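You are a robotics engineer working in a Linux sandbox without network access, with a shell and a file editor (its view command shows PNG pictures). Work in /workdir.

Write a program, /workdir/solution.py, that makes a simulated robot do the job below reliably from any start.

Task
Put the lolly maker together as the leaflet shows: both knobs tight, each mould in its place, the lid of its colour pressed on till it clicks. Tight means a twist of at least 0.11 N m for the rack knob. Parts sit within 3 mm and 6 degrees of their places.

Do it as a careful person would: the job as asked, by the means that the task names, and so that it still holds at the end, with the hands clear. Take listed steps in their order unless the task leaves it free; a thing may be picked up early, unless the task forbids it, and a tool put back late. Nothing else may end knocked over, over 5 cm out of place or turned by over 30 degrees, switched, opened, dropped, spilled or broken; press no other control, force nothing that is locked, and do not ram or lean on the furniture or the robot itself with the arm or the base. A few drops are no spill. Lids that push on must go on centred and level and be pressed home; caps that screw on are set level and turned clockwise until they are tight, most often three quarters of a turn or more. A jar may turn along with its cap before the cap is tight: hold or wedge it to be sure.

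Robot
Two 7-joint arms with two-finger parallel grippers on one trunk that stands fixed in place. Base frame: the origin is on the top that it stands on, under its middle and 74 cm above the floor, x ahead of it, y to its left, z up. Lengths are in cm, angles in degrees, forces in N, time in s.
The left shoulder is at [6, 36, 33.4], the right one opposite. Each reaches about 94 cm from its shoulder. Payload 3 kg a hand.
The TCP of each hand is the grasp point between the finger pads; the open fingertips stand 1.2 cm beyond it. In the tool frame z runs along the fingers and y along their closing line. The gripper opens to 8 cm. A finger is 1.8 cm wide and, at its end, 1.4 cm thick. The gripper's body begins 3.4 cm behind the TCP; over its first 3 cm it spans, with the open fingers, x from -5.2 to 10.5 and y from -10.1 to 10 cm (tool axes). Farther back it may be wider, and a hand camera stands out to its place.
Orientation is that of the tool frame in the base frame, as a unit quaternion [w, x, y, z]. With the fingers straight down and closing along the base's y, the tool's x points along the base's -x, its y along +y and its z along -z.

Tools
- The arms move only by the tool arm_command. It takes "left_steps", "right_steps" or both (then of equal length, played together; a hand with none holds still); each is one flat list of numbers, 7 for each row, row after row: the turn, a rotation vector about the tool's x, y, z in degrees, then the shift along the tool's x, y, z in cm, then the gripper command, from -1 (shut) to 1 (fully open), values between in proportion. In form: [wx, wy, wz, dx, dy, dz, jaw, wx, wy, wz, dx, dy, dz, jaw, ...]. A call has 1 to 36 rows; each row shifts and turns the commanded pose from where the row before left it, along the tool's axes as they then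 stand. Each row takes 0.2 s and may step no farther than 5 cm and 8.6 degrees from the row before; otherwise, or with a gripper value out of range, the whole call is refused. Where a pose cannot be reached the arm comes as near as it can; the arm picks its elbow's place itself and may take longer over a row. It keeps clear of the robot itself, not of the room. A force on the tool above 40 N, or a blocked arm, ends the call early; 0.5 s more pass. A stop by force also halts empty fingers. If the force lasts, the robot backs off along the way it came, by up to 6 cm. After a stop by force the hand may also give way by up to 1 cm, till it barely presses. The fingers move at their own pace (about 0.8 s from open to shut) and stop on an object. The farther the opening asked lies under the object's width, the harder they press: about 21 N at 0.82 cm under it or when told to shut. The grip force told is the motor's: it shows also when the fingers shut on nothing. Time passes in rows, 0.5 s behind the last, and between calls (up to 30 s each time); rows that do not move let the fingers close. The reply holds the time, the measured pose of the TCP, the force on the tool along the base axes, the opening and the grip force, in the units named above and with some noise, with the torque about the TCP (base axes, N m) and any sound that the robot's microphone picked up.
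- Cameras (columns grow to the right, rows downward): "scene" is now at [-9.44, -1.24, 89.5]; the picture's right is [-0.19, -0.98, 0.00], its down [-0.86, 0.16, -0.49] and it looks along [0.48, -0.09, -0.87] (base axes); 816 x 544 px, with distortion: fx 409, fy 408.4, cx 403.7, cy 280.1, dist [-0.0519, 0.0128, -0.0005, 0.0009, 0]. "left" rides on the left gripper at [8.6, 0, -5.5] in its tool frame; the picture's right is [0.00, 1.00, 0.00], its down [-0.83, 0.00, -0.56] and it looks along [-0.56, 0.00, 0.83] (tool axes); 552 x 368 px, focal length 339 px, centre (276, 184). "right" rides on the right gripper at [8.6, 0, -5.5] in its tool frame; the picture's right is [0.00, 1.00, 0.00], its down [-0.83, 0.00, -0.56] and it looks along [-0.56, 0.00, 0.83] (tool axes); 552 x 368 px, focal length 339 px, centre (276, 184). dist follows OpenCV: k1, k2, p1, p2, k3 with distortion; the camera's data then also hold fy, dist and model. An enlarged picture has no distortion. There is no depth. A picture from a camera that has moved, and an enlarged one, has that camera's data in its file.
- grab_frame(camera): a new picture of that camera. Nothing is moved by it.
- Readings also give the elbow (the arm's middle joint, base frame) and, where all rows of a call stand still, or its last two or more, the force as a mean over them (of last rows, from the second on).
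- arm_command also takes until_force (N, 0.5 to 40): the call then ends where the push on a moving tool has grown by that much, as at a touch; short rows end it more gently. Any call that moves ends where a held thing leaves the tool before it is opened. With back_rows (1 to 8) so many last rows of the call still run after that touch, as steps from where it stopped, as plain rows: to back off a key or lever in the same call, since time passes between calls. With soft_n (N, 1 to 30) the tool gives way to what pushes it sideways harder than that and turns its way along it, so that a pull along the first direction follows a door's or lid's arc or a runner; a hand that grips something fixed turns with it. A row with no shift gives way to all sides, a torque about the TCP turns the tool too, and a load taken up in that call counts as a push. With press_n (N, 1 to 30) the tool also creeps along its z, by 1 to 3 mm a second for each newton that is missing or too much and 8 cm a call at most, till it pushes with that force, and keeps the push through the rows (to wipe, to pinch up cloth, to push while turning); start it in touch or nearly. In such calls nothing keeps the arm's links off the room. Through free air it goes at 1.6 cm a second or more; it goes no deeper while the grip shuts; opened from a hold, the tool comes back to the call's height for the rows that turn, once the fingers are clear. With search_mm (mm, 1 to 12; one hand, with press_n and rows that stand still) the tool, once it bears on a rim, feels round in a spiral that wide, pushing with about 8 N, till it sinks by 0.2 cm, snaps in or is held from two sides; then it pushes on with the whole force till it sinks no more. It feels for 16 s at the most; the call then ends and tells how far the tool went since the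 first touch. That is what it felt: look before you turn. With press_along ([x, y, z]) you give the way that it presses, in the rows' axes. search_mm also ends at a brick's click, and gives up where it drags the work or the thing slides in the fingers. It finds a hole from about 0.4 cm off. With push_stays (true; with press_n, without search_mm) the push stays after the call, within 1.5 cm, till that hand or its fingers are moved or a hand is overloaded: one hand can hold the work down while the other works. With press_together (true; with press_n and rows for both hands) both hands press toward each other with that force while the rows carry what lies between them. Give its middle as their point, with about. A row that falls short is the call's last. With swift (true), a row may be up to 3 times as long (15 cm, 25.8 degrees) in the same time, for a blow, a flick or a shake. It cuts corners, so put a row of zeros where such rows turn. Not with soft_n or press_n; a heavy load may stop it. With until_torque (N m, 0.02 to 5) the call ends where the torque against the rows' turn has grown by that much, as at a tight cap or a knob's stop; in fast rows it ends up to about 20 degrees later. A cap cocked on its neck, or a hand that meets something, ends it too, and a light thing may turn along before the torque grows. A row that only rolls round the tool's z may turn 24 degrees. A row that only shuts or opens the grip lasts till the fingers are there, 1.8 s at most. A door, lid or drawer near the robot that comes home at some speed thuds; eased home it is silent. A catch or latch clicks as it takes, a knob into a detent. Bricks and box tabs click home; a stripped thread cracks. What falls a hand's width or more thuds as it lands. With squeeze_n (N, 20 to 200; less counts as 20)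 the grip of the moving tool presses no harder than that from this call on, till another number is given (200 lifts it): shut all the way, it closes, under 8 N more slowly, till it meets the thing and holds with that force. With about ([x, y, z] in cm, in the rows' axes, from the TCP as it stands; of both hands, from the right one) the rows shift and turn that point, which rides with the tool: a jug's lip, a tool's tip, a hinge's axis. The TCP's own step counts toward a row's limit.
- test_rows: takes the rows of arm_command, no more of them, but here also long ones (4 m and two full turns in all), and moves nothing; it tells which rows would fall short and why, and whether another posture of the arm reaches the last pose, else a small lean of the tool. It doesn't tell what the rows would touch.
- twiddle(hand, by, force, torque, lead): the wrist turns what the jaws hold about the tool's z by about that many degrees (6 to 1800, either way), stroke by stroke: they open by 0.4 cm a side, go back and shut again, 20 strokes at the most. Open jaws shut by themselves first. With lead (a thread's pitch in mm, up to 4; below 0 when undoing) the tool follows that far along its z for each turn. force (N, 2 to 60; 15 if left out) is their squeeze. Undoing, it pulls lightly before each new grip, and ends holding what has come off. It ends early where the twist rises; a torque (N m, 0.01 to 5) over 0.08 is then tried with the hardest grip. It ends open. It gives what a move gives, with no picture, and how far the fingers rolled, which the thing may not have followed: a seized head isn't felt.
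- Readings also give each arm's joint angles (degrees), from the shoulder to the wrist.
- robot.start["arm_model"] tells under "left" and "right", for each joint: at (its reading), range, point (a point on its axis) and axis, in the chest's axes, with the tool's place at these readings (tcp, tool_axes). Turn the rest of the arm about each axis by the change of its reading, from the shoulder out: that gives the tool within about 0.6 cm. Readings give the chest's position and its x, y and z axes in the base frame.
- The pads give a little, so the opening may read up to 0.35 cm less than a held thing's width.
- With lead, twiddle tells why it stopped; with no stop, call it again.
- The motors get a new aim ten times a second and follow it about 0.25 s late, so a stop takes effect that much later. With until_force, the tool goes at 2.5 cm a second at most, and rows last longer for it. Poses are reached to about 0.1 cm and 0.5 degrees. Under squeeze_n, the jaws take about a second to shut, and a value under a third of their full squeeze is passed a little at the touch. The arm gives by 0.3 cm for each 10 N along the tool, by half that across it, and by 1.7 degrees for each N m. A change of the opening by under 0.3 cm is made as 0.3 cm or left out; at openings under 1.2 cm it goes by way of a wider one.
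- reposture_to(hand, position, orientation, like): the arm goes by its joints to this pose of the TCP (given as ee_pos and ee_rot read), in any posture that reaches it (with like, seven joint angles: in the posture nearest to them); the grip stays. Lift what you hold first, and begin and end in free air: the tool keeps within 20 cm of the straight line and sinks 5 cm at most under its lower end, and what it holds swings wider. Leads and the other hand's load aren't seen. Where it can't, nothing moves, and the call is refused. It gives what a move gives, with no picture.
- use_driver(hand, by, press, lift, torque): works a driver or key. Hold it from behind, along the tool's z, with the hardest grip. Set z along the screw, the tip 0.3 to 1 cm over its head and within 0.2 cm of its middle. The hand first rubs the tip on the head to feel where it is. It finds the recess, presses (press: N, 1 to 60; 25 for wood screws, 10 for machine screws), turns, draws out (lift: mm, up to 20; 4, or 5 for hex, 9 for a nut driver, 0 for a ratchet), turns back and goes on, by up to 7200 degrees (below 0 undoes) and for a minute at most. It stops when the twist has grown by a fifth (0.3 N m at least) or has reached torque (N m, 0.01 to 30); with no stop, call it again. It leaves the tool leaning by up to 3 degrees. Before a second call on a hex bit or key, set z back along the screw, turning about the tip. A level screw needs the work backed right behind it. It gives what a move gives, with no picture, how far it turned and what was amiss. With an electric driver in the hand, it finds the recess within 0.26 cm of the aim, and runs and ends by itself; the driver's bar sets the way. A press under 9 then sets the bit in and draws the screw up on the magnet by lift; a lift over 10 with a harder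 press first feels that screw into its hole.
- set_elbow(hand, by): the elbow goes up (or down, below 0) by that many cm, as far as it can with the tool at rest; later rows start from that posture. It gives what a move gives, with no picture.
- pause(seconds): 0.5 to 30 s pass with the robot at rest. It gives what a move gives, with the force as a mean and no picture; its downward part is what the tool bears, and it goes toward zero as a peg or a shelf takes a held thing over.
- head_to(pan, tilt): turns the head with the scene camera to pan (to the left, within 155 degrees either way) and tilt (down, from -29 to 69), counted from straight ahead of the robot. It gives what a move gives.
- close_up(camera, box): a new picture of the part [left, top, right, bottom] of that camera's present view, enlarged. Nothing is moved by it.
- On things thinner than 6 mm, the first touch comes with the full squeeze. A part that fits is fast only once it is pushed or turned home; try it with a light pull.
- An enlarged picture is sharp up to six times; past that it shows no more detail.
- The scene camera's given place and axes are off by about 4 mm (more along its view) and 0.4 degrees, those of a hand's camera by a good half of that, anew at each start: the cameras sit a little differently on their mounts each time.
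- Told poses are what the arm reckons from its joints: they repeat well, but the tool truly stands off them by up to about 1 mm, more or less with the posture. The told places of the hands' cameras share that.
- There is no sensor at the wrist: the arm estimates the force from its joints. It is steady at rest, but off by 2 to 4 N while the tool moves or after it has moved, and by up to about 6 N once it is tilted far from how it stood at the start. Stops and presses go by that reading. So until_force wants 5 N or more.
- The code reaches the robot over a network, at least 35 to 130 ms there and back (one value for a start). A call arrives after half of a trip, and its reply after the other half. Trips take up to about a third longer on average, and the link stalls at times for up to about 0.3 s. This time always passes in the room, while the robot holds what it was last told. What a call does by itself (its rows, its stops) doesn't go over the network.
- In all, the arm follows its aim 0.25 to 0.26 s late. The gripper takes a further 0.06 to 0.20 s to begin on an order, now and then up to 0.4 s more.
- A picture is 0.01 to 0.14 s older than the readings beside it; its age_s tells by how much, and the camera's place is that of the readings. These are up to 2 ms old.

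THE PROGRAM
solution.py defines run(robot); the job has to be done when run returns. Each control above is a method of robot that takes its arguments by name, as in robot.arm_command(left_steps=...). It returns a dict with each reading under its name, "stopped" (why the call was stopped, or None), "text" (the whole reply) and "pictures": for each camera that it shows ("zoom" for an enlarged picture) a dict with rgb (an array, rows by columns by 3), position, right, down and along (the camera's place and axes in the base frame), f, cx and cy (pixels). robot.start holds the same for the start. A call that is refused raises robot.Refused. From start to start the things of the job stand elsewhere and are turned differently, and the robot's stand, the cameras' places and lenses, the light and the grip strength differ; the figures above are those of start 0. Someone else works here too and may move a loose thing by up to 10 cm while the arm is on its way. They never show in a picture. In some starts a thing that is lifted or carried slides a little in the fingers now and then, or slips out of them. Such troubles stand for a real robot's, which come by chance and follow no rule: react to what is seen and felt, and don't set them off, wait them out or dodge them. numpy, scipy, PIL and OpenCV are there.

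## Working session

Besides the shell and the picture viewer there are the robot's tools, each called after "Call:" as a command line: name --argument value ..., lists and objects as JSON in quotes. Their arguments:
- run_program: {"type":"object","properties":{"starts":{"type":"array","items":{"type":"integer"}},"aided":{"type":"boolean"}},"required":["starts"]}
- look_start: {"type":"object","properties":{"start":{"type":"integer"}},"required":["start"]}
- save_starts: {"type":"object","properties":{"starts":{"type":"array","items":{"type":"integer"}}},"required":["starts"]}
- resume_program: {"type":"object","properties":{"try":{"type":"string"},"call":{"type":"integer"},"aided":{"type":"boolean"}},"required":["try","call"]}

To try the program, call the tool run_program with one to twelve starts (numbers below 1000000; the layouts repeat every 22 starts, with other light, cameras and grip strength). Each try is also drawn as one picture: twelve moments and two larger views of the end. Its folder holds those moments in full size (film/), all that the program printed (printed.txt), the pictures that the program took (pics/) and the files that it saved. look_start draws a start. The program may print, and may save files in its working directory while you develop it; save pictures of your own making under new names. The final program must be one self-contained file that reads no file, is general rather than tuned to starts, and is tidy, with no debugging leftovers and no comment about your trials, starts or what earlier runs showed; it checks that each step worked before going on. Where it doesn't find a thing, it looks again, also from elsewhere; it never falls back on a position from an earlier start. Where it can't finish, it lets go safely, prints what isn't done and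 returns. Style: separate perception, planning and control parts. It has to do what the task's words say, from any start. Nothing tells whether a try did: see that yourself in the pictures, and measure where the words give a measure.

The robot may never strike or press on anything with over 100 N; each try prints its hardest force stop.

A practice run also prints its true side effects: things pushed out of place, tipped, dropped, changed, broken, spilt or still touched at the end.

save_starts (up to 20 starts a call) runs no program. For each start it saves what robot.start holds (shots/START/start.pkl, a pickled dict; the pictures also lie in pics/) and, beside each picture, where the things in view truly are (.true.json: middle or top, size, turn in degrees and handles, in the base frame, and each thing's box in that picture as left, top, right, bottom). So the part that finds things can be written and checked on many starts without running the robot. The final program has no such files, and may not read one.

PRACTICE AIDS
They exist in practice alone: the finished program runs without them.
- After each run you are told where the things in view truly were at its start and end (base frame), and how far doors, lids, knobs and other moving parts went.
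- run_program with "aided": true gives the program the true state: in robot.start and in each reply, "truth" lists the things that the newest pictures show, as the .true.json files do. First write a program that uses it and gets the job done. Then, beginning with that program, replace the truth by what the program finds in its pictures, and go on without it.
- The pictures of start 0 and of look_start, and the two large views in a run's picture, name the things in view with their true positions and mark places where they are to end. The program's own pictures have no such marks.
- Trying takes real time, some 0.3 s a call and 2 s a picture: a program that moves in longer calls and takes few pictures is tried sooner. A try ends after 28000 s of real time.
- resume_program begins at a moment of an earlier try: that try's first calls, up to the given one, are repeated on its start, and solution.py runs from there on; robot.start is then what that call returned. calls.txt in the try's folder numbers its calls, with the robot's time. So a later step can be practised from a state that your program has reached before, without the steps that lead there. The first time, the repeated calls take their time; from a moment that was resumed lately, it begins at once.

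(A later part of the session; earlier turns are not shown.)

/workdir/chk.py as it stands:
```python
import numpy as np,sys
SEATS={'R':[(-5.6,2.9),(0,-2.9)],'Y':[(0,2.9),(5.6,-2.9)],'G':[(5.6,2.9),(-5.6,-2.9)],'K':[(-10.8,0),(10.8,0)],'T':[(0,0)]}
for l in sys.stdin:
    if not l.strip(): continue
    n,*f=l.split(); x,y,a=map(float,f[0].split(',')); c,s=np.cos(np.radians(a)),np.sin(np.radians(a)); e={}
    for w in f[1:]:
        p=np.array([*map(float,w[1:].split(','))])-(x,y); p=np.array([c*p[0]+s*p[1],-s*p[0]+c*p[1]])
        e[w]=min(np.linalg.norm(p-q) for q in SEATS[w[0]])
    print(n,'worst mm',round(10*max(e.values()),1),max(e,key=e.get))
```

```bash
cd /workdir; python chk.py <<'EOF'
275 42.6,7.1,19 T42.6,7.1 R36.4,8.1 Y48.9,6.1 G38.2,2.5 G47.0,11.6 R43.6,4.3 Y41.7,9.8 K52.8,10.5 K32.3,3.6
276 46.9,5.2,38 T46.9,5.2 R40.8,4.0 Y45.1,7.6 G44.4,-0.5 G49.6,10.9 R48.7,3.0 Y53.2,6.4 K55.4,11.8 K38.4,-1.5
277 49.6,0.1,65 T49.7,0.1 R44.7,-3.9 Y47.0,1.3 G49.4,6.3 G49.9,-6.3 R52.3,-1.1 Y54.7,3.9 K45.1,-9.7 K54.1,9.9
278 46.4,5.3,27 T46.5,5.3 R40.2,5.3 Y45.1,7.8 G42.9,0.2 G50.2,10.4 R47.9,2.7 Y52.8,5.3 K56.0,10.2 K36.8,0.3
279 46.4,8.4,48 T46.5,8.4 R40.6,6.2 Y44.4,10.4 G44.9,2.3 G48.1,14.5 R48.7,6.5 Y52.4,10.7 K53.7,16.4 K39.2,0.4
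280 44.0,7.7,51 T43.6,7.5
280 43.6,7.5,49 T43.6,7.5 R37.8,5.2 Y41.3,9.4 G42.2,1.5 G45.1,13.7 R45.8,5.7 Y49.4,10.0 K50.6,15.7 K36.6,-0.7
EOF
ls runs/057_start306/pics | wc -l; ls runs/057_start306/pics | tail -60 | tr '\n' ' '; tail -n 420 runs/057_start306/calls.txt | awk '{printf "%s %s %s; ", $1,$2,substr($4,1,5)}' | cut -c1-7000
```

```text
275 worst mm 1.2 K52.8,10.5
276 worst mm 1.3 G44.4,-0.5
277 worst mm 1.8 R44.7,-3.9
278 worst mm 1.8 R47.9,2.7
279 worst mm 1.7 Y44.4,10.4
280 worst mm 4.5 T43.6,7.5
280 worst mm 1.9 Y49.4,10.0
362
789_left.json 789_left.png 794_left.json 794_left.png 797_left.json 797_left.png 803_left.json 803_left.png 807_zoom.json 807_zoom.png 815_left.json 815_left.png 823_left.json 823_left.png 827_left.json 827_left.png 835_left.json 835_left.png 839_zoom.json 839_zoom.png 846_left.json 846_left.png 851_left.json 851_left.png 856_left.json 856_left.png 864_left.json 864_left.png 867_zoom.json 867_zoom.png 875_left.json 875_left.png 880_left.json 880_left.png 883_left.json 883_left.png 893_left.json 893_left.png 897_zoom.json 897_zoom.png 902_left.json 902_left.png 910_left.json 910_left.png 914_left.json 914_left.png 923_left.json 923_left.png 927_zoom.json 927_zoom.png 933_left.json 933_left.png 938_left.json 938_left.png 942_left.json 942_left.png 995_right.json 995_right.png 999_right.json 999_right.png 829 1047.9 grab_; 830 1049.2 arm_c; 831 1050.2 arm_c; 832 1051.1 arm_c; 833 1052.1 arm_c; 834 1055.1 arm_c; 835 1056.9 arm_c; 836 1058.2 arm_c; 837 1060.8 arm_c; 838 1060.8 grab_; 839 1066.5 repos; 840 1068.2 repos; 841 1069.1 arm_c; 842 1069.2 close; 843 1070.1 arm_c; 844 1072.9 arm_c; 845 1074.0 arm_c; 846 1076.0 arm_c; 847 1076.0 grab_; 848 1077.2 repos; 849 1078.7 repos; 850 1080.2 repos; 851 1081.6 repos; 852 1082.9 repos; 853 1084.2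 repos; 854 1084.9 arm_c; 855 1085.0 grab_; 856 1086.0 arm_c; 857 1090.2 arm_c; 858 1091.1 arm_c; 859 1091.2 grab_; 860 1092.5 arm_c; 861 1093.5 arm_c; 862 1094.4 arm_c; 863 1095.4 arm_c; 864 1098.5 arm_c; 865 1100.3 arm_c; 866 1102.2 arm_c; 867 1104.9 arm_c; 868 1105.0 grab_; 869 1111.4 repos; 870 1113.2 repos; 871 1114.2 arm_c; 872 1114.2 close; 873 1115.1 arm_c; 874 1117.7 arm_c; 875 1118.8 arm_c; 876 1120.8 arm_c; 877 1120.8 grab_; 878 1122.9 repos; 879 1124.2 repos; 880 1125.6 repos; 881 1126.4 arm_c; 882 1126.4 grab_; 883 1127.4 arm_c; 884 1131.4 arm_c; 885 1132.3 arm_c; 886 1132.4 grab_; 887 1133.8 arm_c; 888 1134.7 arm_c; 889 1135.7 arm_c; 890 1136.6 arm_c; 891 1139.1 arm_c; 892 1140.5 arm_c; 893 1141.5 arm_c; 894 1142.4 arm_c; 895 1143.4 arm_c; 896 1144.3 arm_c; 897 1146.5 arm_c; 898 1147.8 arm_c; 899 1148.8 arm_c; 900 1149.7 arm_c; 901 1150.7 arm_c; 902 1151.6 arm_c; 903 1153.5 arm_c; 904 1154.8 arm_c; 905 1155.8 arm_c; 906 1156.7 arm_c; 907 1157.7 arm_c; 908 1158.6 arm_c; 909 1160.7 arm_c; 910 1162.2 arm_c; 911 1163.1 arm_c; 912 1164.1 arm_c; 913 1165.0 arm_c; 914 1166.0 arm_c; 915 1168.1 arm_c; 916 1169.5 arm_c; 917 1170.4 arm_c; 918 1171.4 arm_c; 919 1172.3 arm_c; 920 1173.3 arm_c; 921 1175.2 arm_c; 922 1176.7 arm_c; 923 1177.6 arm_c; 924 1178.6 arm_c; 925 1179.5 arm_c; 926 1180.5 arm_c; 927 1182.4 arm_c; 928 1183.9 arm_c; 929 1186.4 arm_c; 930 1188.0 repos; 931 1189.8 repos; 932 1190.9 repos; 933 1192.3 repos; 934 1193.8 repos; 935 1196.0 repos; 936 1198.2 repos; 937 1198.9 arm_c; 938 1199.0 grab_; 939 1201.3 repos; 940 1203.5 repos; 941 1204.2 arm_c; 942 1204.3 grab_; 943 1206.9 repos; 944 1208.7 repos; 945 1210.7 repos; 946 1210.8 grab_; 947 1210.9 close; 948 1216.8 repos; 949 1217.9 repos; 950 1218.9 repos; 951 1220.2 repos; 952 1220.9 arm_c; 953 1221.0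 grab_; 954 1222.0 arm_c; 955 1226.1 arm_c; 956 1227.1 arm_c; 957 1228.0 arm_c; 958 1229.0 arm_c; 959 1229.0 grab_; 960 1230.3 arm_c; 961 1231.3 arm_c; 962 1232.2 arm_c; 963 1233.2 arm_c; 964 1235.8 arm_c; 965 1237.6 arm_c; 966 1239.4 arm_c; 967 1241.2 arm_c; 968 1243.7 arm_c; 969 1243.7 grab_; 970 1247.8 repos; 971 1249.3 repos; 972 1250.9 repos; 973 1251.7 arm_c; 974 1251.7 close; 975 1253.4 arm_c; 976 1256.1 arm_c; 977 1257.3 arm_c; 978 1260.2 arm_c; 979 1260.3 grab_; 980 1263.0 repos; 981 1264.2 repos; 982 1265.3 repos; 983 1267.1 repos; 984 1268.6 arm_c; 985 1268.6 grab_; 986 1271.5 repos; 987 1273.4 repos; 988 1274.8 repos; 989 1275.8 arm_c; 990 1275.8 grab_; 991 1275.8 close; 992 1276.7 arm_c; 993 1279.5 arm_c; 994 1280.6 arm_c; 995 1281.8 arm_c; 996 1284.1 arm_c; 997 1286.3 arm_c; 998 1288.3 repos; 999 1290.8 repos; 1000 1292.8 repos; 1001 1294.4 repos; 1002 1296.1 repos; 1003 1296.9 arm_c; 1004 1296.9 grab_; 1005 1298.0 arm_c; 1006 1302.2 arm_c; 1007 1302.2 grab_; 1008 1303.7 arm_c; 1009 1304.6 arm_c; 1010 1305.6 arm_c; 1011 1306.5 arm_c; 1012 1309.7 arm_c; 1013 1311.5 arm_c; 1014 1313.0 arm_c; 1015 1315.7 arm_c; 1016 1315.8 grab_; 1017 1319.3 repos; 1018 1321.4 repos; 1019 1322.9 repos; 1020 1324.3 repos; 1021 1326.0 arm_c; 1022 1326.1 close; 1023 1327.0 arm_c; 1024 1329.7 arm_c; 1025 1330.7 arm_c; 1026 1331.8 arm_c; 1027 1333.8 arm_c; 1028 1333.8 grab_; 1029 1335.5 repos; 1030 1336.8 repos; 1031 1338.0 repos; 1032 1338.8 arm_c; 1033 1338.8 grab_; 1034 1339.9 arm_c; 1035 1344.2 arm_c; 1036 1345.1 arm_c; 1037 1345.2 grab_; 1038 1346.7 arm_c; 1039 1347.6 arm_c; 1040 1350.6 arm_c; 1041 1352.3 arm_c; 1042 1353.8 arm_c; 1043 1356.5 arm_c; 1044 1356.5 grab_; 1045 1361.3 repos; 1046 1363.0 arm_c; 1047 1363.0 close; 1048 1364.7 repos; 1049 1365.6 arm_c; 1050 1365.6 grab_;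 1051 1369.1 repos; 1052 1369.9 arm_c; 1053 1369.9 grab_; 1054 1372.2 repos; 1055 1374.4 repos; 1056 1374.5 grab_; 1057 1374.6 close; 1058 1381.4 repos; 1059 1383.0 repos; 1060 1383.7 arm_c; 1061 1383.8 close; 1062 1385.4 repos; 1063 1386.2 arm_c; 1064 1386.2 grab_; 1065 1389.9 repos; 1066 1390.6 arm_c; 1067 1390.7 grab_; 1068 1392.9 repos; 1069 1395.0 repos; 1070 1395.1 grab_; 1071 1395.2 close; 1072 1402.7 repos; 1073 1404.8 repos; 1074 1406.0 repos; 1075 1407.1 repos; 1076 1407.9 arm_c; 1077 1407.9 close; 1078 1408.8 arm_c; 1079 1411.4 arm_c; 1080 1412.3 arm_c; 1081 1413.5 arm_c; 1082 1414.7 arm_c; 1083 1416.6 arm_c; 1084 1418.3 repos; 1085 1419.0 arm_c; 1086 1419.1 grab_; 1087 1422.5 repos; 1088 1423.2 arm_c; 1089 1423.3 grab_; 1090 1424.5 repos; 1091 1425.9 repos; 1092 1426.0 grab_; 1093 1426.1 close; 1094 1433.0 repos; 1095 1434.9 repos; 1096 1436.6 repos; 1097 1437.4 arm_c; 1098 1437.4 close; 1099 1438.3 arm_c; 1100 1441.1 arm_c; 1101 1442.0 arm_c; 1102 1443.0 arm_c; 1103 1443.9 arm_c; 1104 1445.1 arm_c; 1105 1446.2 arm_c; 1106 1448.2 arm_c; 1107 1450.2 repos; 1108 1451.0 arm_c; 1109 1451.0 grab_; 1110 1454.4 repos; 1111 1455.2 arm_c; 1112 1455.2 grab_; 1113 1457.4 repos; 1114 1459.0 repos; 1115 1460.5 repos; 1116 1460.5 grab_; 1117 1460.7 close; 1118 1468.5 repos; 1119 1469.9 repos; 1120 1471.4 arm_c; 1121 1471.5 close; 1122 1472.3 arm_c; 1123 1475.2 arm_c; 1124 1476.4 arm_c; 1125 1477.5 arm_c; 1126 1479.5 arm_c; 1127 1480.9 repos; 1128 1481.6 arm_c; 1129 1481.7 grab_; 1130 1485.2 repos; 1131 1486.0 arm_c; 1132 1486.0 grab_; 1133 1488.4 repos; 1134 1490.8 repos; 1135 1490.8 grab_; 1136 1490.9 close; 1137 1498.1 repos; 1138 1499.7 repos; 1139 1500.4 arm_c; 1140 1500.4 close; 1141 1501.3 arm_c; 1142 1504.1 arm_c; 1143 1505.0 arm_c; 1144 1506.2 arm_c; 1145 1507.3 arm_c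; 1146 1509.5 arm_c; 1147 1511.0 repos; 1148 1511.8 arm_c; 1149 1511.8 grab_; 1150 1514.1 repos; 1151 1516.3 repos; 1152 1517.1 arm_c; 1153 1517.1 grab_; 1154 1518.7 repos; 1155 1520.3 repos; 1156 1520.4 grab_; 1157 1520.5 close; 1158 1529.3 repos; 1159 1530.9 repos; 1160 1531.7 arm_c; 1161 1531.7 close; 1162 1532.6 arm_c; 1163 1535.2 arm_c; 1164 1536.5 arm_c; 1165 1537.7 arm_c; 1166 1539.6 arm_c; 1167 1542.5 repos; 1168 1543.2 arm_c; 1169 1543.3 grab_; 1170 1546.8 repos; 1171 1547.5 arm_c; 1172 1547.6 grab_; 1173 1550.1 repos; 1174 1552.6 repos; 1175 1552.7 grab_; 1176 1552.8 close; 1177 1560.9 repos; 1178 1563.5 repos; 1179 1564.2 arm_c; 1180 1564.2 close; 1181 1565.3 arm_c; 1182 1568.1 arm_c; 1183 1569.0 arm_c; 1184 1570.2 arm_c; 1185 1571.4 arm_c; 1186 1573.3 arm_c; 1187 1575.5 repos; 1188 1576.3 arm_c; 1189 1576.3 grab_; 1190 1578.7 repos; 1191 1580.8 repos; 1192 1581.6 arm_c; 1193 1581.6 grab_; 1194 1583.5 repos; 1195 1585.9 repos; 1196 1585.9 grab_; 1197 1586.0 close; 1198 1594.2 repos; 1199 1595.6 repos; 1200 1597.2 arm_c; 1201 1597.2 close; 1202 1598.1 arm_c; 1203 1600.8 arm_c; 1204 1602.0 arm_c; 1205 1603.2 arm_c; 1206 160
```

```bash
cd /workdir; sed -n 185,295p src/40_scout.py; cat mt.py
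```

```text
        wanted = {("rack", None): 1, ("knob", None): len(STUDS)}
        wanted.update({(kind, colour): self.plan.count(colour) for kind in ("mould", "lid") for colour in COLOURS})
        return sum(max(number - self.world.count(*key), 0) for key, number in wanted.items())

    def lacks_knob_on_rack(self):
        """Whether a knob is missing that might be on the rack, where its colour does not give it away."""
        return self.world.has_rack and self.world.count("knob") < len(STUDS)

    def survey(self, doubtful=(), thorough=False):
        """Looks at the doubtful places and wherever something new shows; if thorough, all over the table too."""
        world = self.world
        _TAG[0] = "survey"  #DEV
        views = [view for point in doubtful for view in self.look_round(point, 24, 2)]
        wide = self.overview()
        places = coloured_places(wide, world.table, world.others())
        extent = np.vstack([places, world.stand.centre, *(thing.centre for thing in world.loose)])
        scene = self.eyes.look("scene", (extent.min(0) + extent.max(0)) / 2, 1.1 * norm(np.ptp(extent, axis=0)) + 20)
        views = [scene] + views + self.look_over(spots_covering(places, 12), 32, 2, views)
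        self.take_stock(views)
        for sweep in (False, True, False)[:3 if thorough else 1]:
            if self.missing():
                if sweep:
                    spots = spots_covering(unseen_places(views, world.table, world.standing), 13)
                else:
                    places = np.vstack([coloured_places(view, world.table, world.others()) for view in views])
                    spots = spots_covering(places, 9)[:4] + [world.stand.centre] * self.lacks_knob_on_rack()
                log("missing", self.missing(), "sweep", sweep, np.array(spots))  #DEV
                views += self.look_over(spots, 38 if sweep else 26, 1 if sweep else 2, views)
                self.take_stock(views)

    def take_stock(self, views):
        """Renews the world from views of the table."""
        world = self.world
        self.find_stand(views)
        self.find_fixtures(views)
        world.mounted = [thing for thing in world.mounted if not is_gone(world.on_stand(thing), views, world.standing)]
        racks = [thing for thing in world.loose if thing.kind == "rack"]
        remembered = [thing for thing in world.loose
                      if thing not in racks and not (thing.kind == "knob" and world.is_on_stand(thing))]
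        world.loose = []
        if not world.count("rack"):
            world.loose += find_rack(views, world.table, world.leaflet) or racks
        world.loose += find_parts(views, world.table, world.others(), remembered)
        for knob in knobs_on_rack(world.stand, views) if self.lacks_knob_on_rack() else ():
            if all(norm(knob.centre - other.centre) > 2 for other in world.others() if other.kind == "knob"):
                world.loose.append(knob)
        for t in world.fixtures + world.loose: log("  stock", t, t.centre, "tilt", t.pose.tilt, "head", heading_of(t.pose.axis) if t.pose.tilt > 10 else t.pose.yaw)  #DEV
        log("mounted", len(world.mounted), "loose", len(world.loose))  #DEV

    def find_fixtures(self, views):
        """Finds the lids' holders on their tray, and the other tray; what the views show badly stays as it was."""
        world, fixtures = self.world, []
        for k, kind in enumerate(("holders", "tray")):
            found = find_large(kind, views, world.table, [world.leaflet, *fixtures])
            before = world.fixtures[2 * k:2 * k + 1]
            if found and not (before and (not found.good or norm(found.thing.centre - before[0].centre) < 1.5)):
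                before = [found.thing]
            for thing in before:
                fixtures += [thing, *(other.at(thing.pose) for other in ATTACHED.get(kind, ()))]
        world.fixtures = fixtures

    def confirm(self, thing, hand, strict):
        """Looks at a loose thing from the hand that is about to take it, and returns it as it is now known."""
        world = self.world
        _TAG[0] = "confirm"  #DEV
        view = self.eyes.look(hand, thing.centre, 34 if thing.kind == "rack" else 18)
        around = world.others(thing)
        alone = fit(thing, [view], (0.5, 0.5, 0.5, 5, 5, 5), around=around)
        shift = norm(np.cross(alone.thing.centre - thing.centre, unit(thing.centre - view.pose.p)))
        log("  confirm", thing, thing.centre, "shift", shift, "sup", alone.support, alone.seen, "share", explained(thing, [view], [evidence(view, thing.colour)])[1])  #DEV
        if is_gone(alone.thing, [view]) or (strict and alone.seen > 0.25 and (shift > 0.6 or alone.support < 0.45)):
            raise Trouble(f"the {thing} is not where it was")
        found = refine(thing, [view, *thing.views], around, (0.5, 0.5, 0.5, 8, 8, 8))
        log("     joint", found.thing.centre, "tilt", found.thing.pose.tilt, "sup", found.support)  #DEV
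        if found.support < 0.3:
            return thing
        world.loose[world.loose.index(thing)] = found.thing
        return found.thing

    def check_held(self, hand, views):
        """Corrects how the thing lies in the hand; a lid that is squeezed oval only seems to have shifted a little."""
        world, tool = self.world, self.arms.pose(hand)
        thing = world.in_hand(hand, tool)
        found = find_held(thing, tool, views, world.others())
        log("  held", tool.local(found.thing.centre) - tool.local(thing.centre), rotvec(tool.R.T @ found.thing.pose.R @ thing.pose.R.T @ tool.R), "sup", found.support, found.seen, "gap", self.arms.gap(hand))  #DEV
        oval = thing.kind == "lid" and 0 <= HANDLE_WIDTH - self.arms.gap(hand) < 0.3
        shift, swung = norm(found.thing.centre - thing.centre), angle_between(found.thing.pose.axis, thing.pose.axis)
        if found.support > 0.4 and not (oval and shift < 1.2 and swung < 5):
            world.held[hand] = thing.at(tool.inverse() @ found.thing.pose)

    def check_seated(self, thing, hand):
        """Looks at a thing of the stand from a hand above it, and returns how high over its place it is."""
        world = self.world
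        _TAG[0] = "seated"  #DEV
        view = self.eyes.look(hand)
        self.check_stand(view)
        expected = world.on_stand(thing)
        around = world.loose + [world.stand] + [world.on_stand(other) for other in world.mounted if other is not thing]
        freedom = (0.3, 0.3, 1, 3, 3, 3) if thing.kind == "rack" else UPRIGHT_ON_STAND
        found = best_fit(fit(expected.at(expected.pose.shifted(height * Z)), [view], freedom, around=around)
                         for height in ((0, THREAD_START) if thing.kind == "knob" else (0,)))
        log("  seated", thing, found.thing.centre - expected.centre, "tilt", found.thing.pose.tilt, "sup", found.support, found.seen)  #DEV
        if is_gone(found.thing, [view]) or (found.seen > 0.2 and found.support < 0.3) or found.thing.pose.tilt > 3:
            raise Trouble(f"the {thing} does not sit in its place")
        return found.thing.centre[2] - expected.centre[2]

    def is_lifted(self, mould, hand):
        """Whether a mould has come up with the lid that the hand has lifted."""
        _TAG[0] = "lifted"  #DEV
        lid = self.world.in_hand(hand, self.arms.pose(hand))
        return not shows_mouth(self.world.on_stand(mould), lid, self.eyes.look(hand))
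#!/usr/bin/env python3
# montage: mt.py out cols scale files...
import sys,cv2,numpy as np,os
out,cols,sc=sys.argv[1],int(sys.argv[2]),float(sys.argv[3])
ims=[]
for f in sys.argv[4:]:
    im=cv2.imread(f); im=cv2.resize(im,(int(552*sc),int(368*sc)),interpolation=cv2.INTER_AREA if im.shape[1]>552*sc else cv2.INTER_CUBIC)
    cv2.putText(im,os.path.basename(f)[:-4],(3,14),0,.45,(0,255,255),1); ims.append(im)
while len(ims)%cols: ims.append(ims[0]*0)
cv2.imwrite(out,np.vstack([np.hstack(ims[i:i+cols]) for i in range(0,len(ims),cols)]))
```

```bash
cd /workdir/runs/057_start306/pics; ls | grep png | sort -n | tail -60 | tr '\n' ' '; F=$(ls *.png | sort -n | awk -F_ '$1>=1040 && $1<=1125' | grep -v scene | head -16); python /workdir/mt.py /workdir/m306.png 4 0.72 $F
```

```text
1049_zoom.png 1062_right.png 1065_right.png 1074_right.png 1080_zoom.png 1086_left.png 1091_left.png 1096_left.png 1103_left.png 1106_zoom.png 1109_left.png 1112_left.png 1115_scene.png 1116_zoom.png 1120_zoom.png 1123_left.png 1126_left.png 1129_scene.png 1130_zoom.png 1136_zoom.png 1145_left.png 1148_left.png 1151_scene.png 1152_zoom.png 1157_zoom.png 1168_left.png 1171_left.png 1175_scene.png 1176_zoom.png 1180_zoom.png 1188_left.png 1191_left.png 1194_scene.png 1195_zoom.png 1199_zoom.png 1208_left.png 1212_left.png 1215_scene.png 1216_zoom.png 1220_zoom.png 1228_left.png 1231_left.png 1234_scene.png 1235_zoom.png 1239_zoom.png 1248_left.png 1252_left.png 1255_scene.png 1256_zoom.png 1260_zoom.png 1268_left.png 1271_left.png 1274_scene.png 1275_zoom.png 1280_zoom.png 1289_left.png 1292_left.png 1295_scene.png 1296_zoom.png 1300_zoom.png 
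```

View /workdir/m306.png

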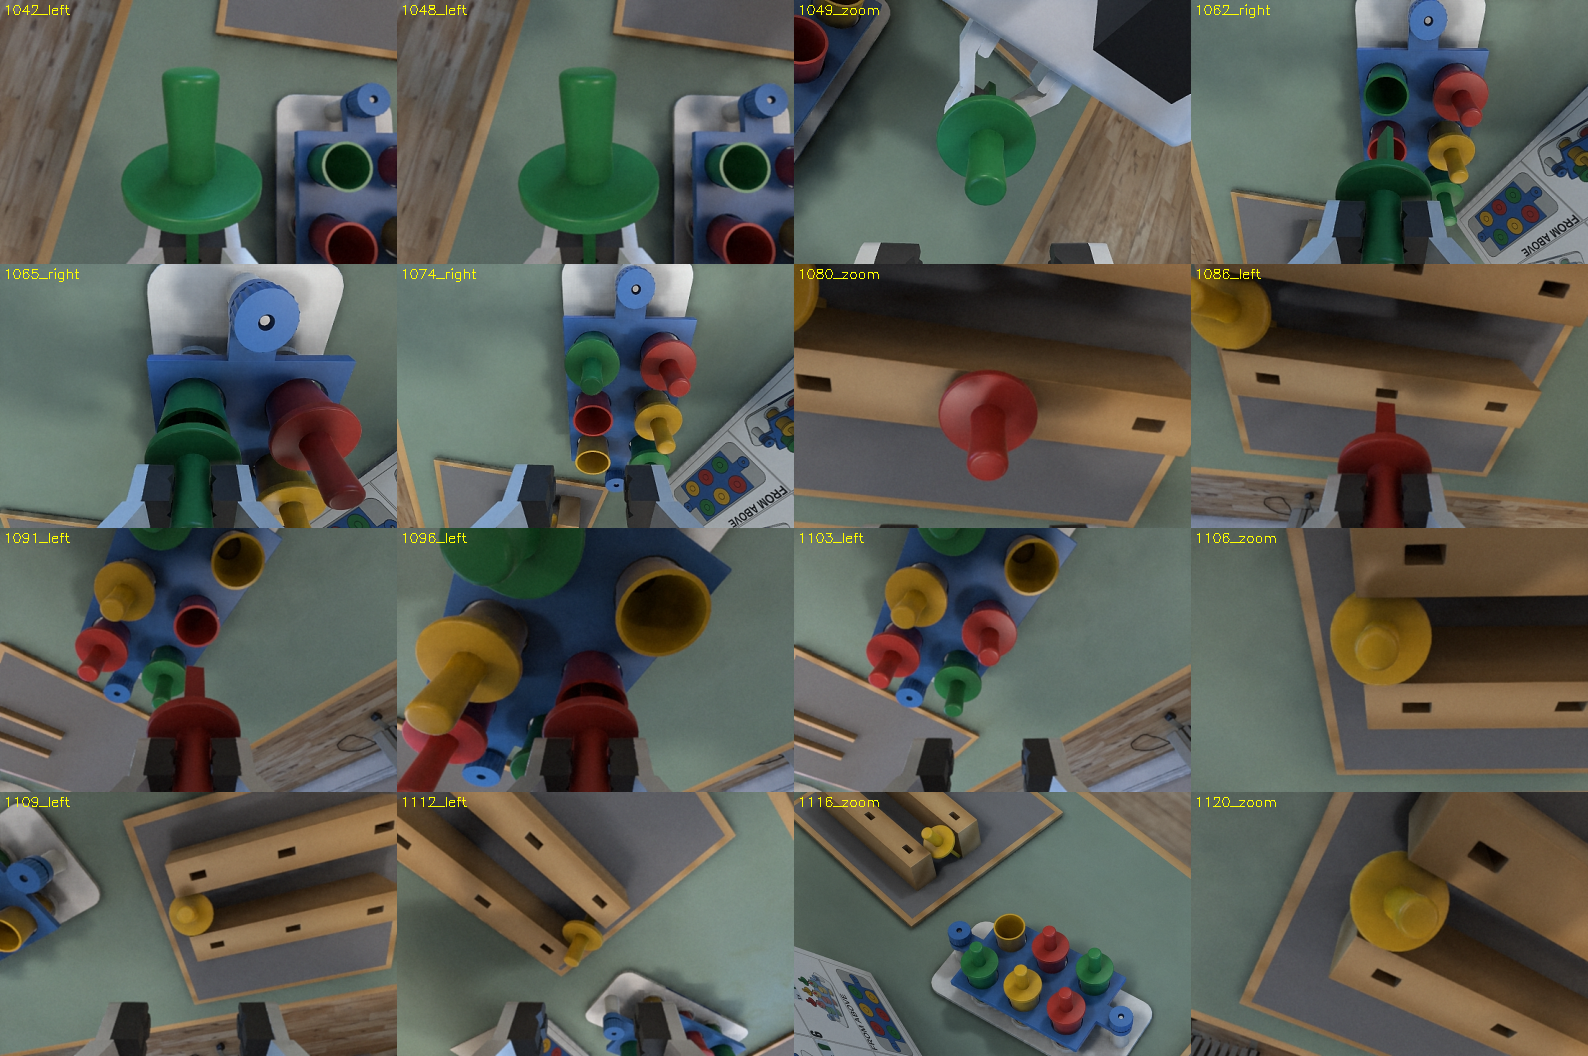

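```bash
cd /workdir/runs/057_start306/pics; python /workdir/mt.py /workdir/m306.png 4 0.72 1123_left.png 1126_left.png 1136_zoom.png 1145_left.png 1148_left.png 1157_zoom.png 1168_left.png 1171_left.png 1180_zoom.png 1199_zoom.png 1220_zoom.png 1239_zoom.png; cat 1123_left.json; echo; cat 1120_zoom.json; cd /workdir; sed -n 195,400p src/12_search.py
```

```text
{"position": [52.94, 23.86, 26.0], "right": [0.4982, 0.867, 0.0018], "down": [0.7508, -0.4324, 0.4993], "along": [0.4337, -0.2474, -0.8664], "f": 338.9, "cx": 276.0, "cy": 184.0, "age_s": 0.1}
{"position": [54.22, 21.08, 18.28], "right": [0.275, 0.9587, -0.0737], "down": [0.7326, -0.1593, 0.6617], "along": [0.6226, -0.2359, -0.7462], "f": 494.2, "cx": 261.2, "cy": 227.0, "age_s": 0.11}    pad = np.abs(offsets).max()
    padded = np.pad(volume, pad, constant_values=-1)
    strides = np.array(padded.strides) // padded.itemsize
    starts = (anchors + pad) @ strides
    scores = np.array([padded.ravel()[starts[:, None] + offset @ strides] @ weights for offset in offsets])
    places = np.column_stack([area.place(anchors[:, 1], anchors[:, 2]), (anchors[:, 0] + 0.5) * area.cell])
    found = []
    for _ in range(count):
        a, k = np.unravel_index(scores.argmax(), scores.shape)
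        if scores[a, k] < 0.2:
            break
        found.append(axis_pose(places[k] - axes[a] * MIDDLE[kind] * (kind != "lid"), axes[a]))
        scores[np.ix_(angle_between(axes, axes[a]) < 40, norm(places - places[k]) < 2.2)] = -9
    return found


def is_possible(part, others):
    """Whether a part could be there: above the table, and inside nothing but a hole made for it."""
    inside = PROBES[part.kind][0]
    lowest = {"lid": 0.0, "mould": 5.0}.get(part.kind, -9) if part.pose.tilt < 25 else -9
    return (part.pose(inside)[:, 2].min() > -0.2
            and distance_to(solids_of(others), part.pose(inside[inside[:, 2] > lowest])).min() > -0.3)


def hole_marks(view, points):
    """How clearly the view shows a knob's hole, a small dark spot in blue, at each of the points (0 to 1)."""
    uv = view.project(points)
    ring = uv[:, None] + circle(0.6 * view.scale(points.mean(0)), 0, 8)[:, :2]
    contrast = view.read("bright", ring).min(1) - view.read("bright", uv[None])[0]
    return np.clip(contrast, 0, 1) * view.read("blue", ring).min(1) * view.shows(uv)


def by_its_hole(found, views, around):
    """A knob's outline says little about its axis; if its hole shows somewhere else, it is fitted afresh from there."""
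    knob, middle = found.thing, MIDDLE["knob"]
    axes = np.array([direction(heading, tilt) for tilt in range(5, 120, 10)
                     for heading in np.arange(0, 360, 10 / np.sin(np.radians(tilt)))])
    marks = sum(hole_marks(view, knob.centre + middle * axes) * (axes @ unit(view.pose.p - knob.centre) > 0.3)
                for view in views)
    axis = unit((marks > 0.8 * marks.max()) @ axes)
    if marks.max() < max(0.9, 0.4 * len(views)) or abs(axis @ knob.pose.axis) > np.cos(np.radians(25)):
        return found
    afresh = fit(knob.at(axis_pose(knob.centre - middle * axis, axis)), views, around=around)
    return afresh if afresh.support > found.support - 0.15 else found


def knobs_on_rack(stand, views):
    """The knobs on the mounted rack, blue on blue: on a stud one shows by its outline, elsewhere by its hole."""
    def near(point):
        return [view for view in views_of(point, views) if view.scale(point) > 8]

    def knob_at(x, y, z):
        return Thing("knob", "blue", stand.pose @ Pose((x, y, z)))

    def on_stud(x, y):
        starts = [knob_at(x, y, RACK_TOP + height) for height in (0, THREAD_START)]
        return best_fit(fit(knob, near(knob.centre), UPRIGHT_ON_STAND, around=around) for knob in starts)

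    around = [stand, Thing("rack", "blue", stand.pose @ Pose((0, 0, POST_TOP)))]
    fits = [on_stud(*at) for at in STUDS]
    knobs = [found.thing for found in fits if found.good and found.thing.pose.p[2] > RACK_TOP + KNOB_LOWEST]
    places = lattice(*(np.arange(-half, half, 0.12) for half in SOLIDS["rack"][0].half[:2]), [RACK_TOP])
    tops = stand.pose(places + KNOB_HEIGHT * Z)
    marks = sum((hole_marks(view, tops) for view in near(stand.centre)), np.zeros(len(places)))
    return knobs + [knob_at(*places[marks.argmax()])] * int(marks.max() > 1.4)


def at_rest(part, up):
    """The part as it would stand on end, or a mould lie on its side, and the freedom that leaves; or None."""
    middle = MIDDLE.get(part.kind, 0)
    if angle_between(part.pose.axis, up * Z) < (25 if part.kind == "knob" else 10):
        rot, height = turn(Z, part.pose.yaw) @ turn(X, 90 - 90 * up), middle
    elif part.kind == "mould" and abs(part.pose.tilt - LYING_TILT) < 8:
        rot, height = swing(Z, direction(heading_of(part.pose.axis), LYING_TILT)), LYING_HEIGHT
    else:
        return None
    height += TRAY_TOP * (part.centre[2] > height + TRAY_TOP / 2)
    rests = abs(height - part.centre[2]) < 0.5
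    centre = vec(*part.centre[:2], height if rests else part.centre[2])
    return part.at(Pose(centre - middle * rot[:, 2], rot)), RESTING if rests else LEVEL


def refine(part, views, around, freedom=FREE):
    """Fits a part; it is taken to rest squarely on the table or a tray if that fits about as well.

    Which way round a knob is shows only from the side; otherwise it is upright unless known not to be.
    """
    found, is_knob = fit(part, views, freedom, around=around), part.kind == "knob"
    up = -1 if is_knob and part.pose.tilt > 170 else 1
    if is_knob and found.support:
        found = by_its_hole(found, views, around)
        rise = up * found.thing.pose.axis[2]
        if rise < 0.6:
            other = fit(turned_over(found.thing), views, freedom, around=around)
            found = other if rise < -0.6 or other.support > found.support else found
    resting = at_rest(found.thing, up)
    if resting:
        other = fit(resting[0], views, resting[1], (0.5, 0.3, 0.2, 0.12), around)
        sunk = found.thing.pose(SKIN[part.kind])[:, 2].min() < -0.15
        found = other if other.support > found.support - (0.35 if sunk else 0.06) else found
    return Fit(replace(found.thing, views=tuple(views[:3])), found.support, found.seen)


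def find_rack(views, table, leaflet):
    """The loose rack, which lies level or else leans on something, as a list that is empty if it does not show."""
    found = find_large("rack", views, table, [leaflet], (0.0, 1.8, POST_TOP))
    if not found:
        return []
    rack, near, freedom = found.thing, views_of(found.thing.centre, views), (1, 1, 1, 5, 5, 5)
    found = refine(rack, near, (), freedom)
    if found.support < 0.75:
        starts = [Pose((*rack.centre[:2], height), turn(direction(heading), tilt) @ rack.pose.R)
                  for heading in range(0, 360, 45) for tilt, height in ((12, 2), (20, 4), (32, 4))]
        leaning = best_fit(fit(rack.at(pose), near, FREE, (1.5, 1.2, 0.8, 0.5, 0.3)) for pose in starts)
        found = best_fit([found, refine(leaning.thing, near, (), freedom)])
    log("  rack", found.thing.centre, found.thing.pose.tilt, found.support)  #DEV
    return [found.thing]


def explained(part, views, images):
    """How much fresh colour (square cm, summed over the views) the part accounts for, and what share of it that is."""
    gain = size = 0.0
    for view, image in zip(views, images):
        if view.shows(view.project(part.centre[None]))[0]:
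            yes, no = image[view.silhouette(part.solids) > 0].sum(0) / max(view.scale(part.centre), 9) ** 2
            gain, size = gain + yes - 1.5 * no, size + yes + no + min(view.scale(part.centre) / 9, 1) ** 2
    return gain, gain / max(size, 1e-6)


def is_gone(thing, views, around=()):
    """Whether the views show clearly that a thing is not where it was, nor just behind the leaflet."""
    images = []
    for view in views:
        image = evidence(view, thing.colour, [other for other in around if other.kind == "leaflet"])
        kernel = np.ones((2 * int(view.camera.slack * view.scale(thing.centre)) + 3,) * 2, np.uint8)
        images.append(np.dstack([cv2.dilate(image[..., 0], kernel), cv2.erode(image[..., 1], kernel)]))
    return explained(thing, views, images)[1] < -0.25


def propose(colour, views, images, area, table):
    """Guesses at the parts of one colour, a few for each lump in the voted volume."""
    yes, no = np.swapaxes([area.votes(views, images, z) for z in np.arange(0.25, 11, 0.5)], 0, 1)
    volume = np.maximum((yes - 2.5 * no) / (yes + no + 0.7), -1)
    solid = (volume > 0.2) & (yes > 1.2) & (table.room(area.place(*np.indices(yes.shape[1:]))) > -3)
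    labels, count = ndimage.label(solid, np.ones((3, 3, 3)))
    weights = ndimage.sum(yes, labels, range(1, count + 1))
    lumps = [np.argwhere(labels == k + 1) for k in np.argsort(-weights)[:8] if weights[k] > 15]
    kinds = ("knob",) if colour == "blue" else ("mould", "lid")
    return [Thing(kind, colour, pose) for lump in lumps for kind in kinds
            for pose in guesses(kind, volume, area, lump[::len(lump) // 1500 + 1], 4)]


def find_parts(views, table, known, remembered=()):
    """The moulds, lids and knobs on the table, apart from the known things.

    Remembered parts that the views show well compete with fresh guesses; the others stay unless they are gone.
    """
    area = Area(table.corners, 0.5)
    remembered = [part for part in remembered if not is_gone(part, views, known)]
    found = [part for part in remembered
             if sum(view.scale(part.centre) > 9 for view in views_of(part.centre, views)) < 2]
    for colour in PART_COLOURS:
        own = [part for part in remembered if part.colour == colour and part not in found]
        tried, fits = [], []

        def fresh_evidence():
            same = [thing for thing in (*known, *found) if thing.colour == colour or thing.kind == "leaflet"]
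            return [evidence(view, colour, same) for view in views]

        images = fresh_evidence()
        for _ in range(3):
            before = len(found)
            for guess in own + propose(colour, views, images, area, table):
                if not any(guess.kind == old.kind and norm(guess.centre - old.centre) < 0.6
                           and angle_between(guess.pose.axis, old.pose.axis) < 10 for old in tried):
                    tried.append(guess)
                    fits.append(refine(guess, views_of(guess.centre, views, 5), [*known, *found]))
            while True:
                rated = [(*explained(f.thing, views, images), f) for f in fits
                         if f.support > 0.3 and is_possible(f.thing, [*known, *found])]
                rated = [(gain * (0.5 + f.support), f) for gain, share, f in rated
                         if gain > 5 and share > (0.15 if f.good else 0.35)]
                fits = [f for _, f in rated]
                if not rated:
                    break
                found.append(max(rated, key=lambda entry: entry[0])[1].thing)
                if _VERB[0]: _g, _f = max(rated, key=lambda entry: entry[0]); log("  part", _f.thing, _f.thing.centre, "tilt", _f.thing.pose.tilt, "gain", _g, "share", explained(_f.thing, views, images)[1], "sup", _f.support, len(tried))  #DEV
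                images = fresh_evidence()
            if len(found) == before:
                break
        for part in own:
            if is_possible(part, found):
                found.append(part)
    return found


def slid_poses(thing, tool, views, around, count=3):
    """The poses to which a thing may have slid and swung between the pads that agree best with the views."""
    inside, outside, _ = PROBES[thing.kind]
    weights = np.repeat([1 / len(inside), -0.35 / len(outside)], [len(inside), len(outside)])
    held, ticks = tool.inverse() @ thing.pose, np.arange(-2.8, 2.9, 0.4)
    shifts, swings = map(np.array, zip(*(((x, 0, z), swung) for x in ticks for z in ticks
                                         for swung in range(-100, 101, 10))))
    rots = turn(Y, swings[:, None])
    probes = tool(held(np.vstack([inside, outside])) @ np.swapaxes(rots, 1, 2) + shifts[:, None])
    uv = [view.project(probes) for view in views]
```

View /workdir/m306.png

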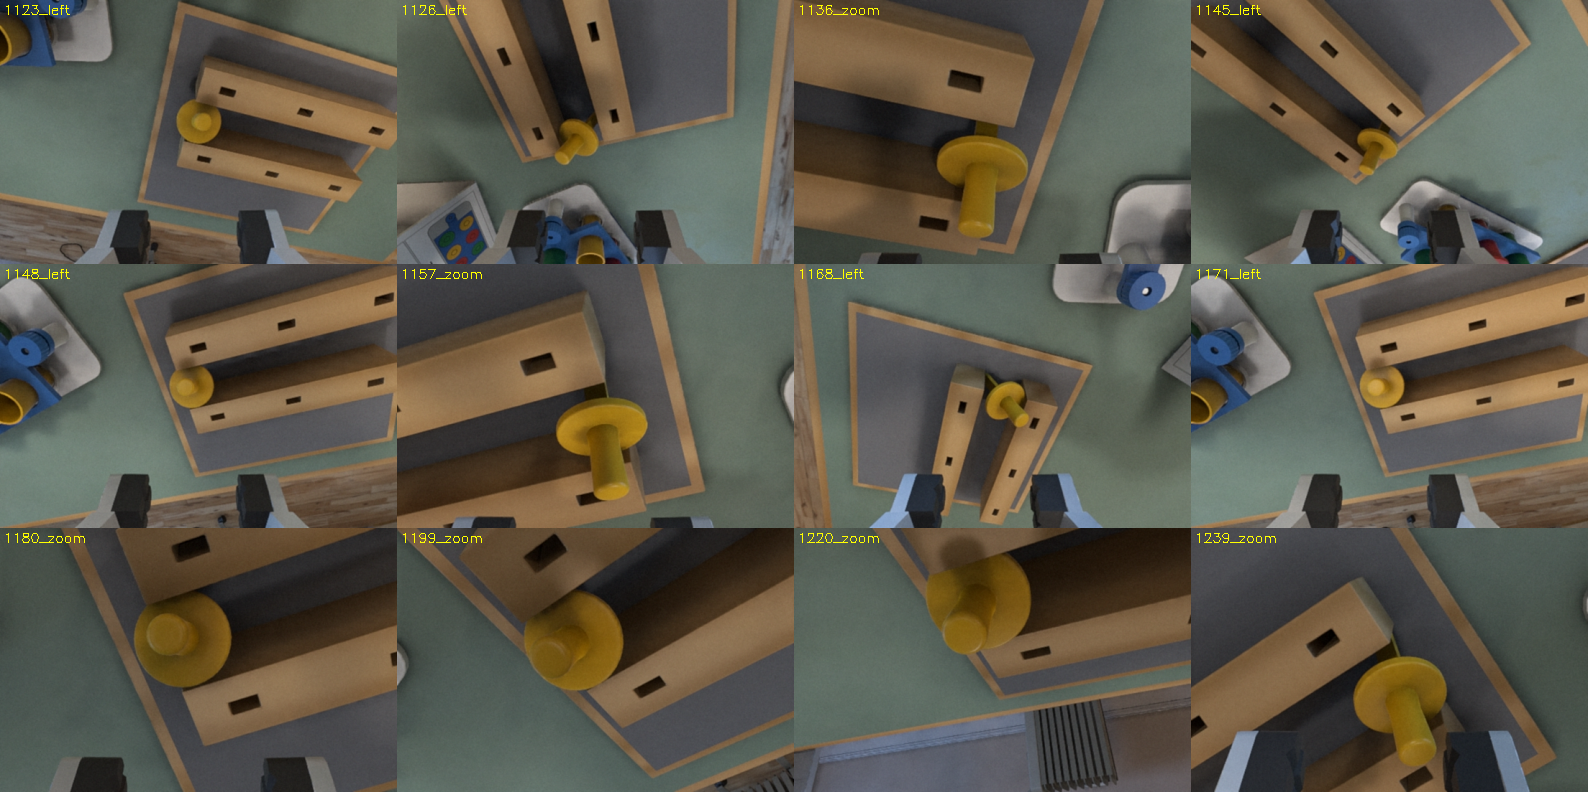

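```bash
cd /workdir; cat src/35_eyes.py; sed -n 1,95p src/10_views.py; sed -n 52,76p src/05_things.py; grep -n "PROBES" -A10 src/12_search.py | sed -n 1,40p
```

```text
class Eyes:
    """Takes the pictures."""

    def __init__(self, arms):
        self.arms = arms
        self.cameras = {name: Camera(name, 0.6 if name == "scene" else 0.25) for name in ("scene", *HANDS)}

    def look(self, name, at=None, width=None):
        """A view from a camera; with at and width, enlarged to show that many cm round that point."""
        robot = self.arms.robot
        if at is None:
            picture = robot.grab_frame(camera=name)["pictures"][name]
        else:
            picture = robot.close_up(camera=name, box=self._box(name, at, width))["pictures"]["zoom"]
        view = View(picture, self.cameras[name])
        mask = self._robot_outline(name)
        view.mask_robot(*mask)
        _keep(view, picture, name, ([(b.pose.p, b.pose.R, b.half) for b in mask[0]], *mask[1:]))  #DEV
        return view

    def _box(self, name, at, width):
        lens = self.arms.robot.start["pictures"][name]
        eye = self.arms.pose(name) @ CAMERA_IN_TOOL if name in HANDS else told_pose(lens)
        size, point = vec(*lens["rgb"].shape[1::-1]), eye.local(at)
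        scale = lens["f"] / max(point[2], 1.0)
        half = size / 2 * np.clip(scale * width / size[0], 1 / 6, 1)
        middle = np.clip(vec(lens["cx"], lens["cy"]) + scale * point[:2], half, size - half)
        return [*map(float, middle - half), *map(float, middle + half)]

    def _robot_outline(self, name):
        """The boxes and balls that cover what a camera may see of the robot."""
        arms, boxes = self.arms, []
        centres, radii = [MAST[1].pose((0, 0, z)) for z in range(0, 80, 4)], [4.5] * 20
        for hand, chain in arms.chains.items():
            shown = chain.link < (4 if hand == name else 7)
            boxes += hand_boxes(arms.pose(hand), arms.gap(hand), body=hand != name)
            centres += list(chain.balls(arms.joints(hand))[0, shown])
            radii += list(chain.radii[shown] + 1.2 * (hand != name))
        return boxes, centres, radii


# ======================================================================
# Perception: pictures and outlines
# ======================================================================

CAMERA_IN_TOOL = Pose(CAMERA_AT, turn(Y, -CAMERA_PITCH) @ turn(Z, 90))
TABLE_TINT = vec(0.885, 1.0, 0.865)


def ramp(value, start, end):
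    return np.clip((value - start) / (end - start), 0, 1)


def to_hsv(rgb):
    hue, sat, val = cv2.split(cv2.cvtColor(rgb, cv2.COLOR_RGB2HSV))
    return np.where(hue > 300, hue - 360, hue), sat, val


def table_tint(rgb, tint):
    """The commonest colour near the given tint of the table's green, or None if little of it shows."""
    pixels = cv2.resize(rgb, None, fx=0.25, fy=0.25, interpolation=cv2.INTER_AREA).reshape(-1, 3) + 1.0
    tints = (pixels / pixels[:, 1:2])[(pixels[:, 1] > 45) & (pixels[:, 0] + pixels[:, 2] < 1.89 * pixels[:, 1])
                                      & (pixels[:, 0] < 1.04 * pixels[:, 1])]
    for radius in (0.25, 0.16, 0.12, 0.12):
        near = norm(tints - tint) < radius
        if near.sum() < 0.08 * len(pixels):
            return None
        tint = np.median(tints[near], 0)
    return tint


def colour_maps(rgb):
    """How surely each pixel of a white-balanced picture belongs to each material."""
    smooth = cv2.GaussianBlur(rgb, (0, 0), 0.8)
    hue, sat, val = to_hsv(smooth)
    lit = ramp(val, 0.025, 0.06)

    def band(low, high, soft):
        return ramp(hue, low - soft, low + soft) * ramp(hue, high + soft, high - soft) * lit

    yellow = band(30, 62, 2) * ramp(hue + 14 * sat, 42.5, 46.5) * ramp(sat, 0.3, 0.45)
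    table = band(62, 185, 12) * ramp(sat, 0.04, 0.08) * ramp(sat, 0.34, 0.24)
    level = np.median(val[table > 0.7]) if (table > 0.7).mean() > 0.03 else np.median(val)
    maps = {"red": band(-25, 14, 3) * ramp(sat, 0.3, 0.5),
            "yellow": yellow,
            "green": band(105, 175, 8) * ramp(sat, 0.24, 0.4),
            "blue": band(195, 245, 6) * ramp(sat, 0.24, 0.4),
            "wood": band(17, 42, 3) * ramp(sat, 0.2, 0.34) * (1 - yellow),
            "table": table,
            "bright": np.log(val + 0.03) / 0.45,
            "any": np.log(smooth + 0.03) / 0.45}
    grey = ramp(sat, 0.26, 0.18) * (1 - table)
    return {**maps, "grey": grey, "white": grey * ramp(val / level, 1.0, 1.2), "paper": 1 - table, "rgb": rgb}


def sample(image, uv):
    uv = uv.astype(np.float32)
    return cv2.remap(image, uv[..., 0], uv[..., 1], cv2.INTER_LINEAR, borderMode=cv2.BORDER_REPLICATE)


def told_pose(picture):
    axes = np.transpose([picture["right"], picture["down"], picture["along"]])
    return Pose(picture["position"], Rotation.from_matrix(axes).as_matrix())


@dataclass
class Camera:
    """What has been learnt about one camera in this run."""
    name: str
    slack: float
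    mount: Pose = field(default_factory=Pose)
    tint: np.ndarray = field(default_factory=TABLE_TINT.copy)


class View:
    """One picture, with its camera's place and its colour maps."""

    GRAIN = np.float32(1 / 4000)    # the maps are kept as whole numbers of this, to save memory

    def __init__(self, picture, camera):
        self.camera, self.told = camera, told_pose(picture)
        self.f, self.middle = picture["f"], vec(picture["cx"], picture["cy"])
        rgb = picture["rgb"]
        if picture.get("dist") is not None:
            lens = np.array([[self.f, 0, picture["cx"]], [0, picture["fy"], picture["cy"]], [0, 0, 1]])
            plain = np.array([[self.f, 0, picture["cx"]], [0, self.f, picture["cy"]], [0, 0, 1]])
            rgb = cv2.undistort(rgb, lens, np.array(picture["dist"]), None, plain)
        tint = table_tint(rgb, camera.tint) if self.f < 700 else None
        if tint is not None:
            camera.tint = tint
        maps = colour_maps((rgb * (TABLE_TINT / camera.tint / 255)).astype(np.float32))
        self._maps = {name: np.rint(value / self.GRAIN).astype(np.int16) for name, value in maps.items()}
        self.open = np.ones(rgb.shape[:2], np.uint8)

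    views: tuple = ()    # the views in which it was found
    fast: bool = False    # screwed tight, or clicked on

    @property
    def solids(self):
        return [solid.moved(self.pose) for solid in SOLIDS[self.kind]]

    @property
    def centre(self):
        return self.pose((0, 0, MIDDLE.get(self.kind, 0)))

    def at(self, pose):
        return replace(self, pose=pose)

    def __str__(self):
        return f"{self.colour} {self.kind}" if self.colour in COLOURS else self.kind


def turned_over(knob):
    """The knob the other way up, with its ribbed band where it was."""
    return knob.at(knob.pose @ Pose((0, 0, KNOB_HEIGHT + KNOB_CHAMFER), turn(X, 180)))


def solids_of(things):
    return [solid for thing in things for solid in thing.solids]
179:PROBES = {"mould": (rings((0.9, 0.5), (1.1, 3.3), (1.3, 6.1)),
180-                    rings((2.3, 1.0), (2.6, 5.6), (0, -1.0), (0, 7.6)), (0, 25, 55, 78, 90, 180)),
181-          "lid": (rings((1.6, 0.2), *((0, z) for z in (3, 2.2, 1.4, 0.2, -1, -1.8, -2.6, -3.4, -4.2))),
182-                  rings((2.0, 2.6), (1.8, -3.0), (3.0, 0.2), (0, 4.6), (0, -6.0)),
183-                  (0, 15, 45, 70, 85, 100, 115, 130, 155)),
184-          "knob": (rings((0.9, 0.45), (0.9, 1.15)), rings((2.1, 0.75), (0, -0.9), (0, 2.4)), (0, 30, 60, 90))}
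185-
186-
187-def guesses(kind, volume, area, anchors, count):
188-    """The poses of a part that agree best with the voted volume, all different."""
189:    inside, outside, tilts = PROBES[kind]
190-    points = np.vstack([inside, outside]) - (0, 0, MIDDLE[kind] * (kind != "lid"))
191-    weights = np.repeat([1 / len(inside), -0.35 / len(outside)], [len(inside), len(outside)])
192-    axes = np.array([direction(heading, tilt) for tilt in tilts
193-                     for heading in range(0, 360, 20 if tilt % 180 else 360)])
194-    offsets = np.rint([points @ swing(Z, axis).T / area.cell for axis in axes]).astype(int)[..., ::-1]
195-    pad = np.abs(offsets).max()
196-    padded = np.pad(volume, pad, constant_values=-1)
197-    strides = np.array(padded.strides) // padded.itemsize
198-    starts = (anchors + pad) @ strides
199-    scores = np.array([padded.ravel()[starts[:, None] + offset @ strides] @ weights for offset in offsets])
--
213:    inside = PROBES[part.kind][0]
214-    lowest = {"lid": 0.0, "mould": 5.0}.get(part.kind, -9) if part.pose.tilt < 25 else -9
215-    return (part.pose(inside)[:, 2].min() > -0.2
216-            and distance_to(solids_of(others), part.pose(inside[inside[:, 2] > lowest])).min() > -0.3)
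217-
218-
219-def hole_marks(view, points):
220-    """How clearly the view shows a knob's hole, a small dark spot in blue, at each of the points (0 to 1)."""
221-    uv = view.project(points)
222-    ring = uv[:, None] + circle(0.6 * view.scale(points.mean(0)), 0, 8)[:, :2]
223-    contrast = view.read("bright", ring).min(1) - view.read("bright", uv[None])[0]
--
393:    inside, outside, _ = PROBES[thing.kind]
394-    weights = np.repeat([1 / len(inside), -0.35 / len(outside)], [len(inside), len(outside)])
395-    held, ticks = tool.inverse() @ thing.pose, np.arange(-2.8, 2.9, 0.4)
396-    shifts, swings = map(np.array, zip(*(((x, 0, z), swung) for x in ticks for z in ticks
397-                                         for swung in range(-100, 101, 10))))
398-    rots = turn(Y, swings[:, None])
```

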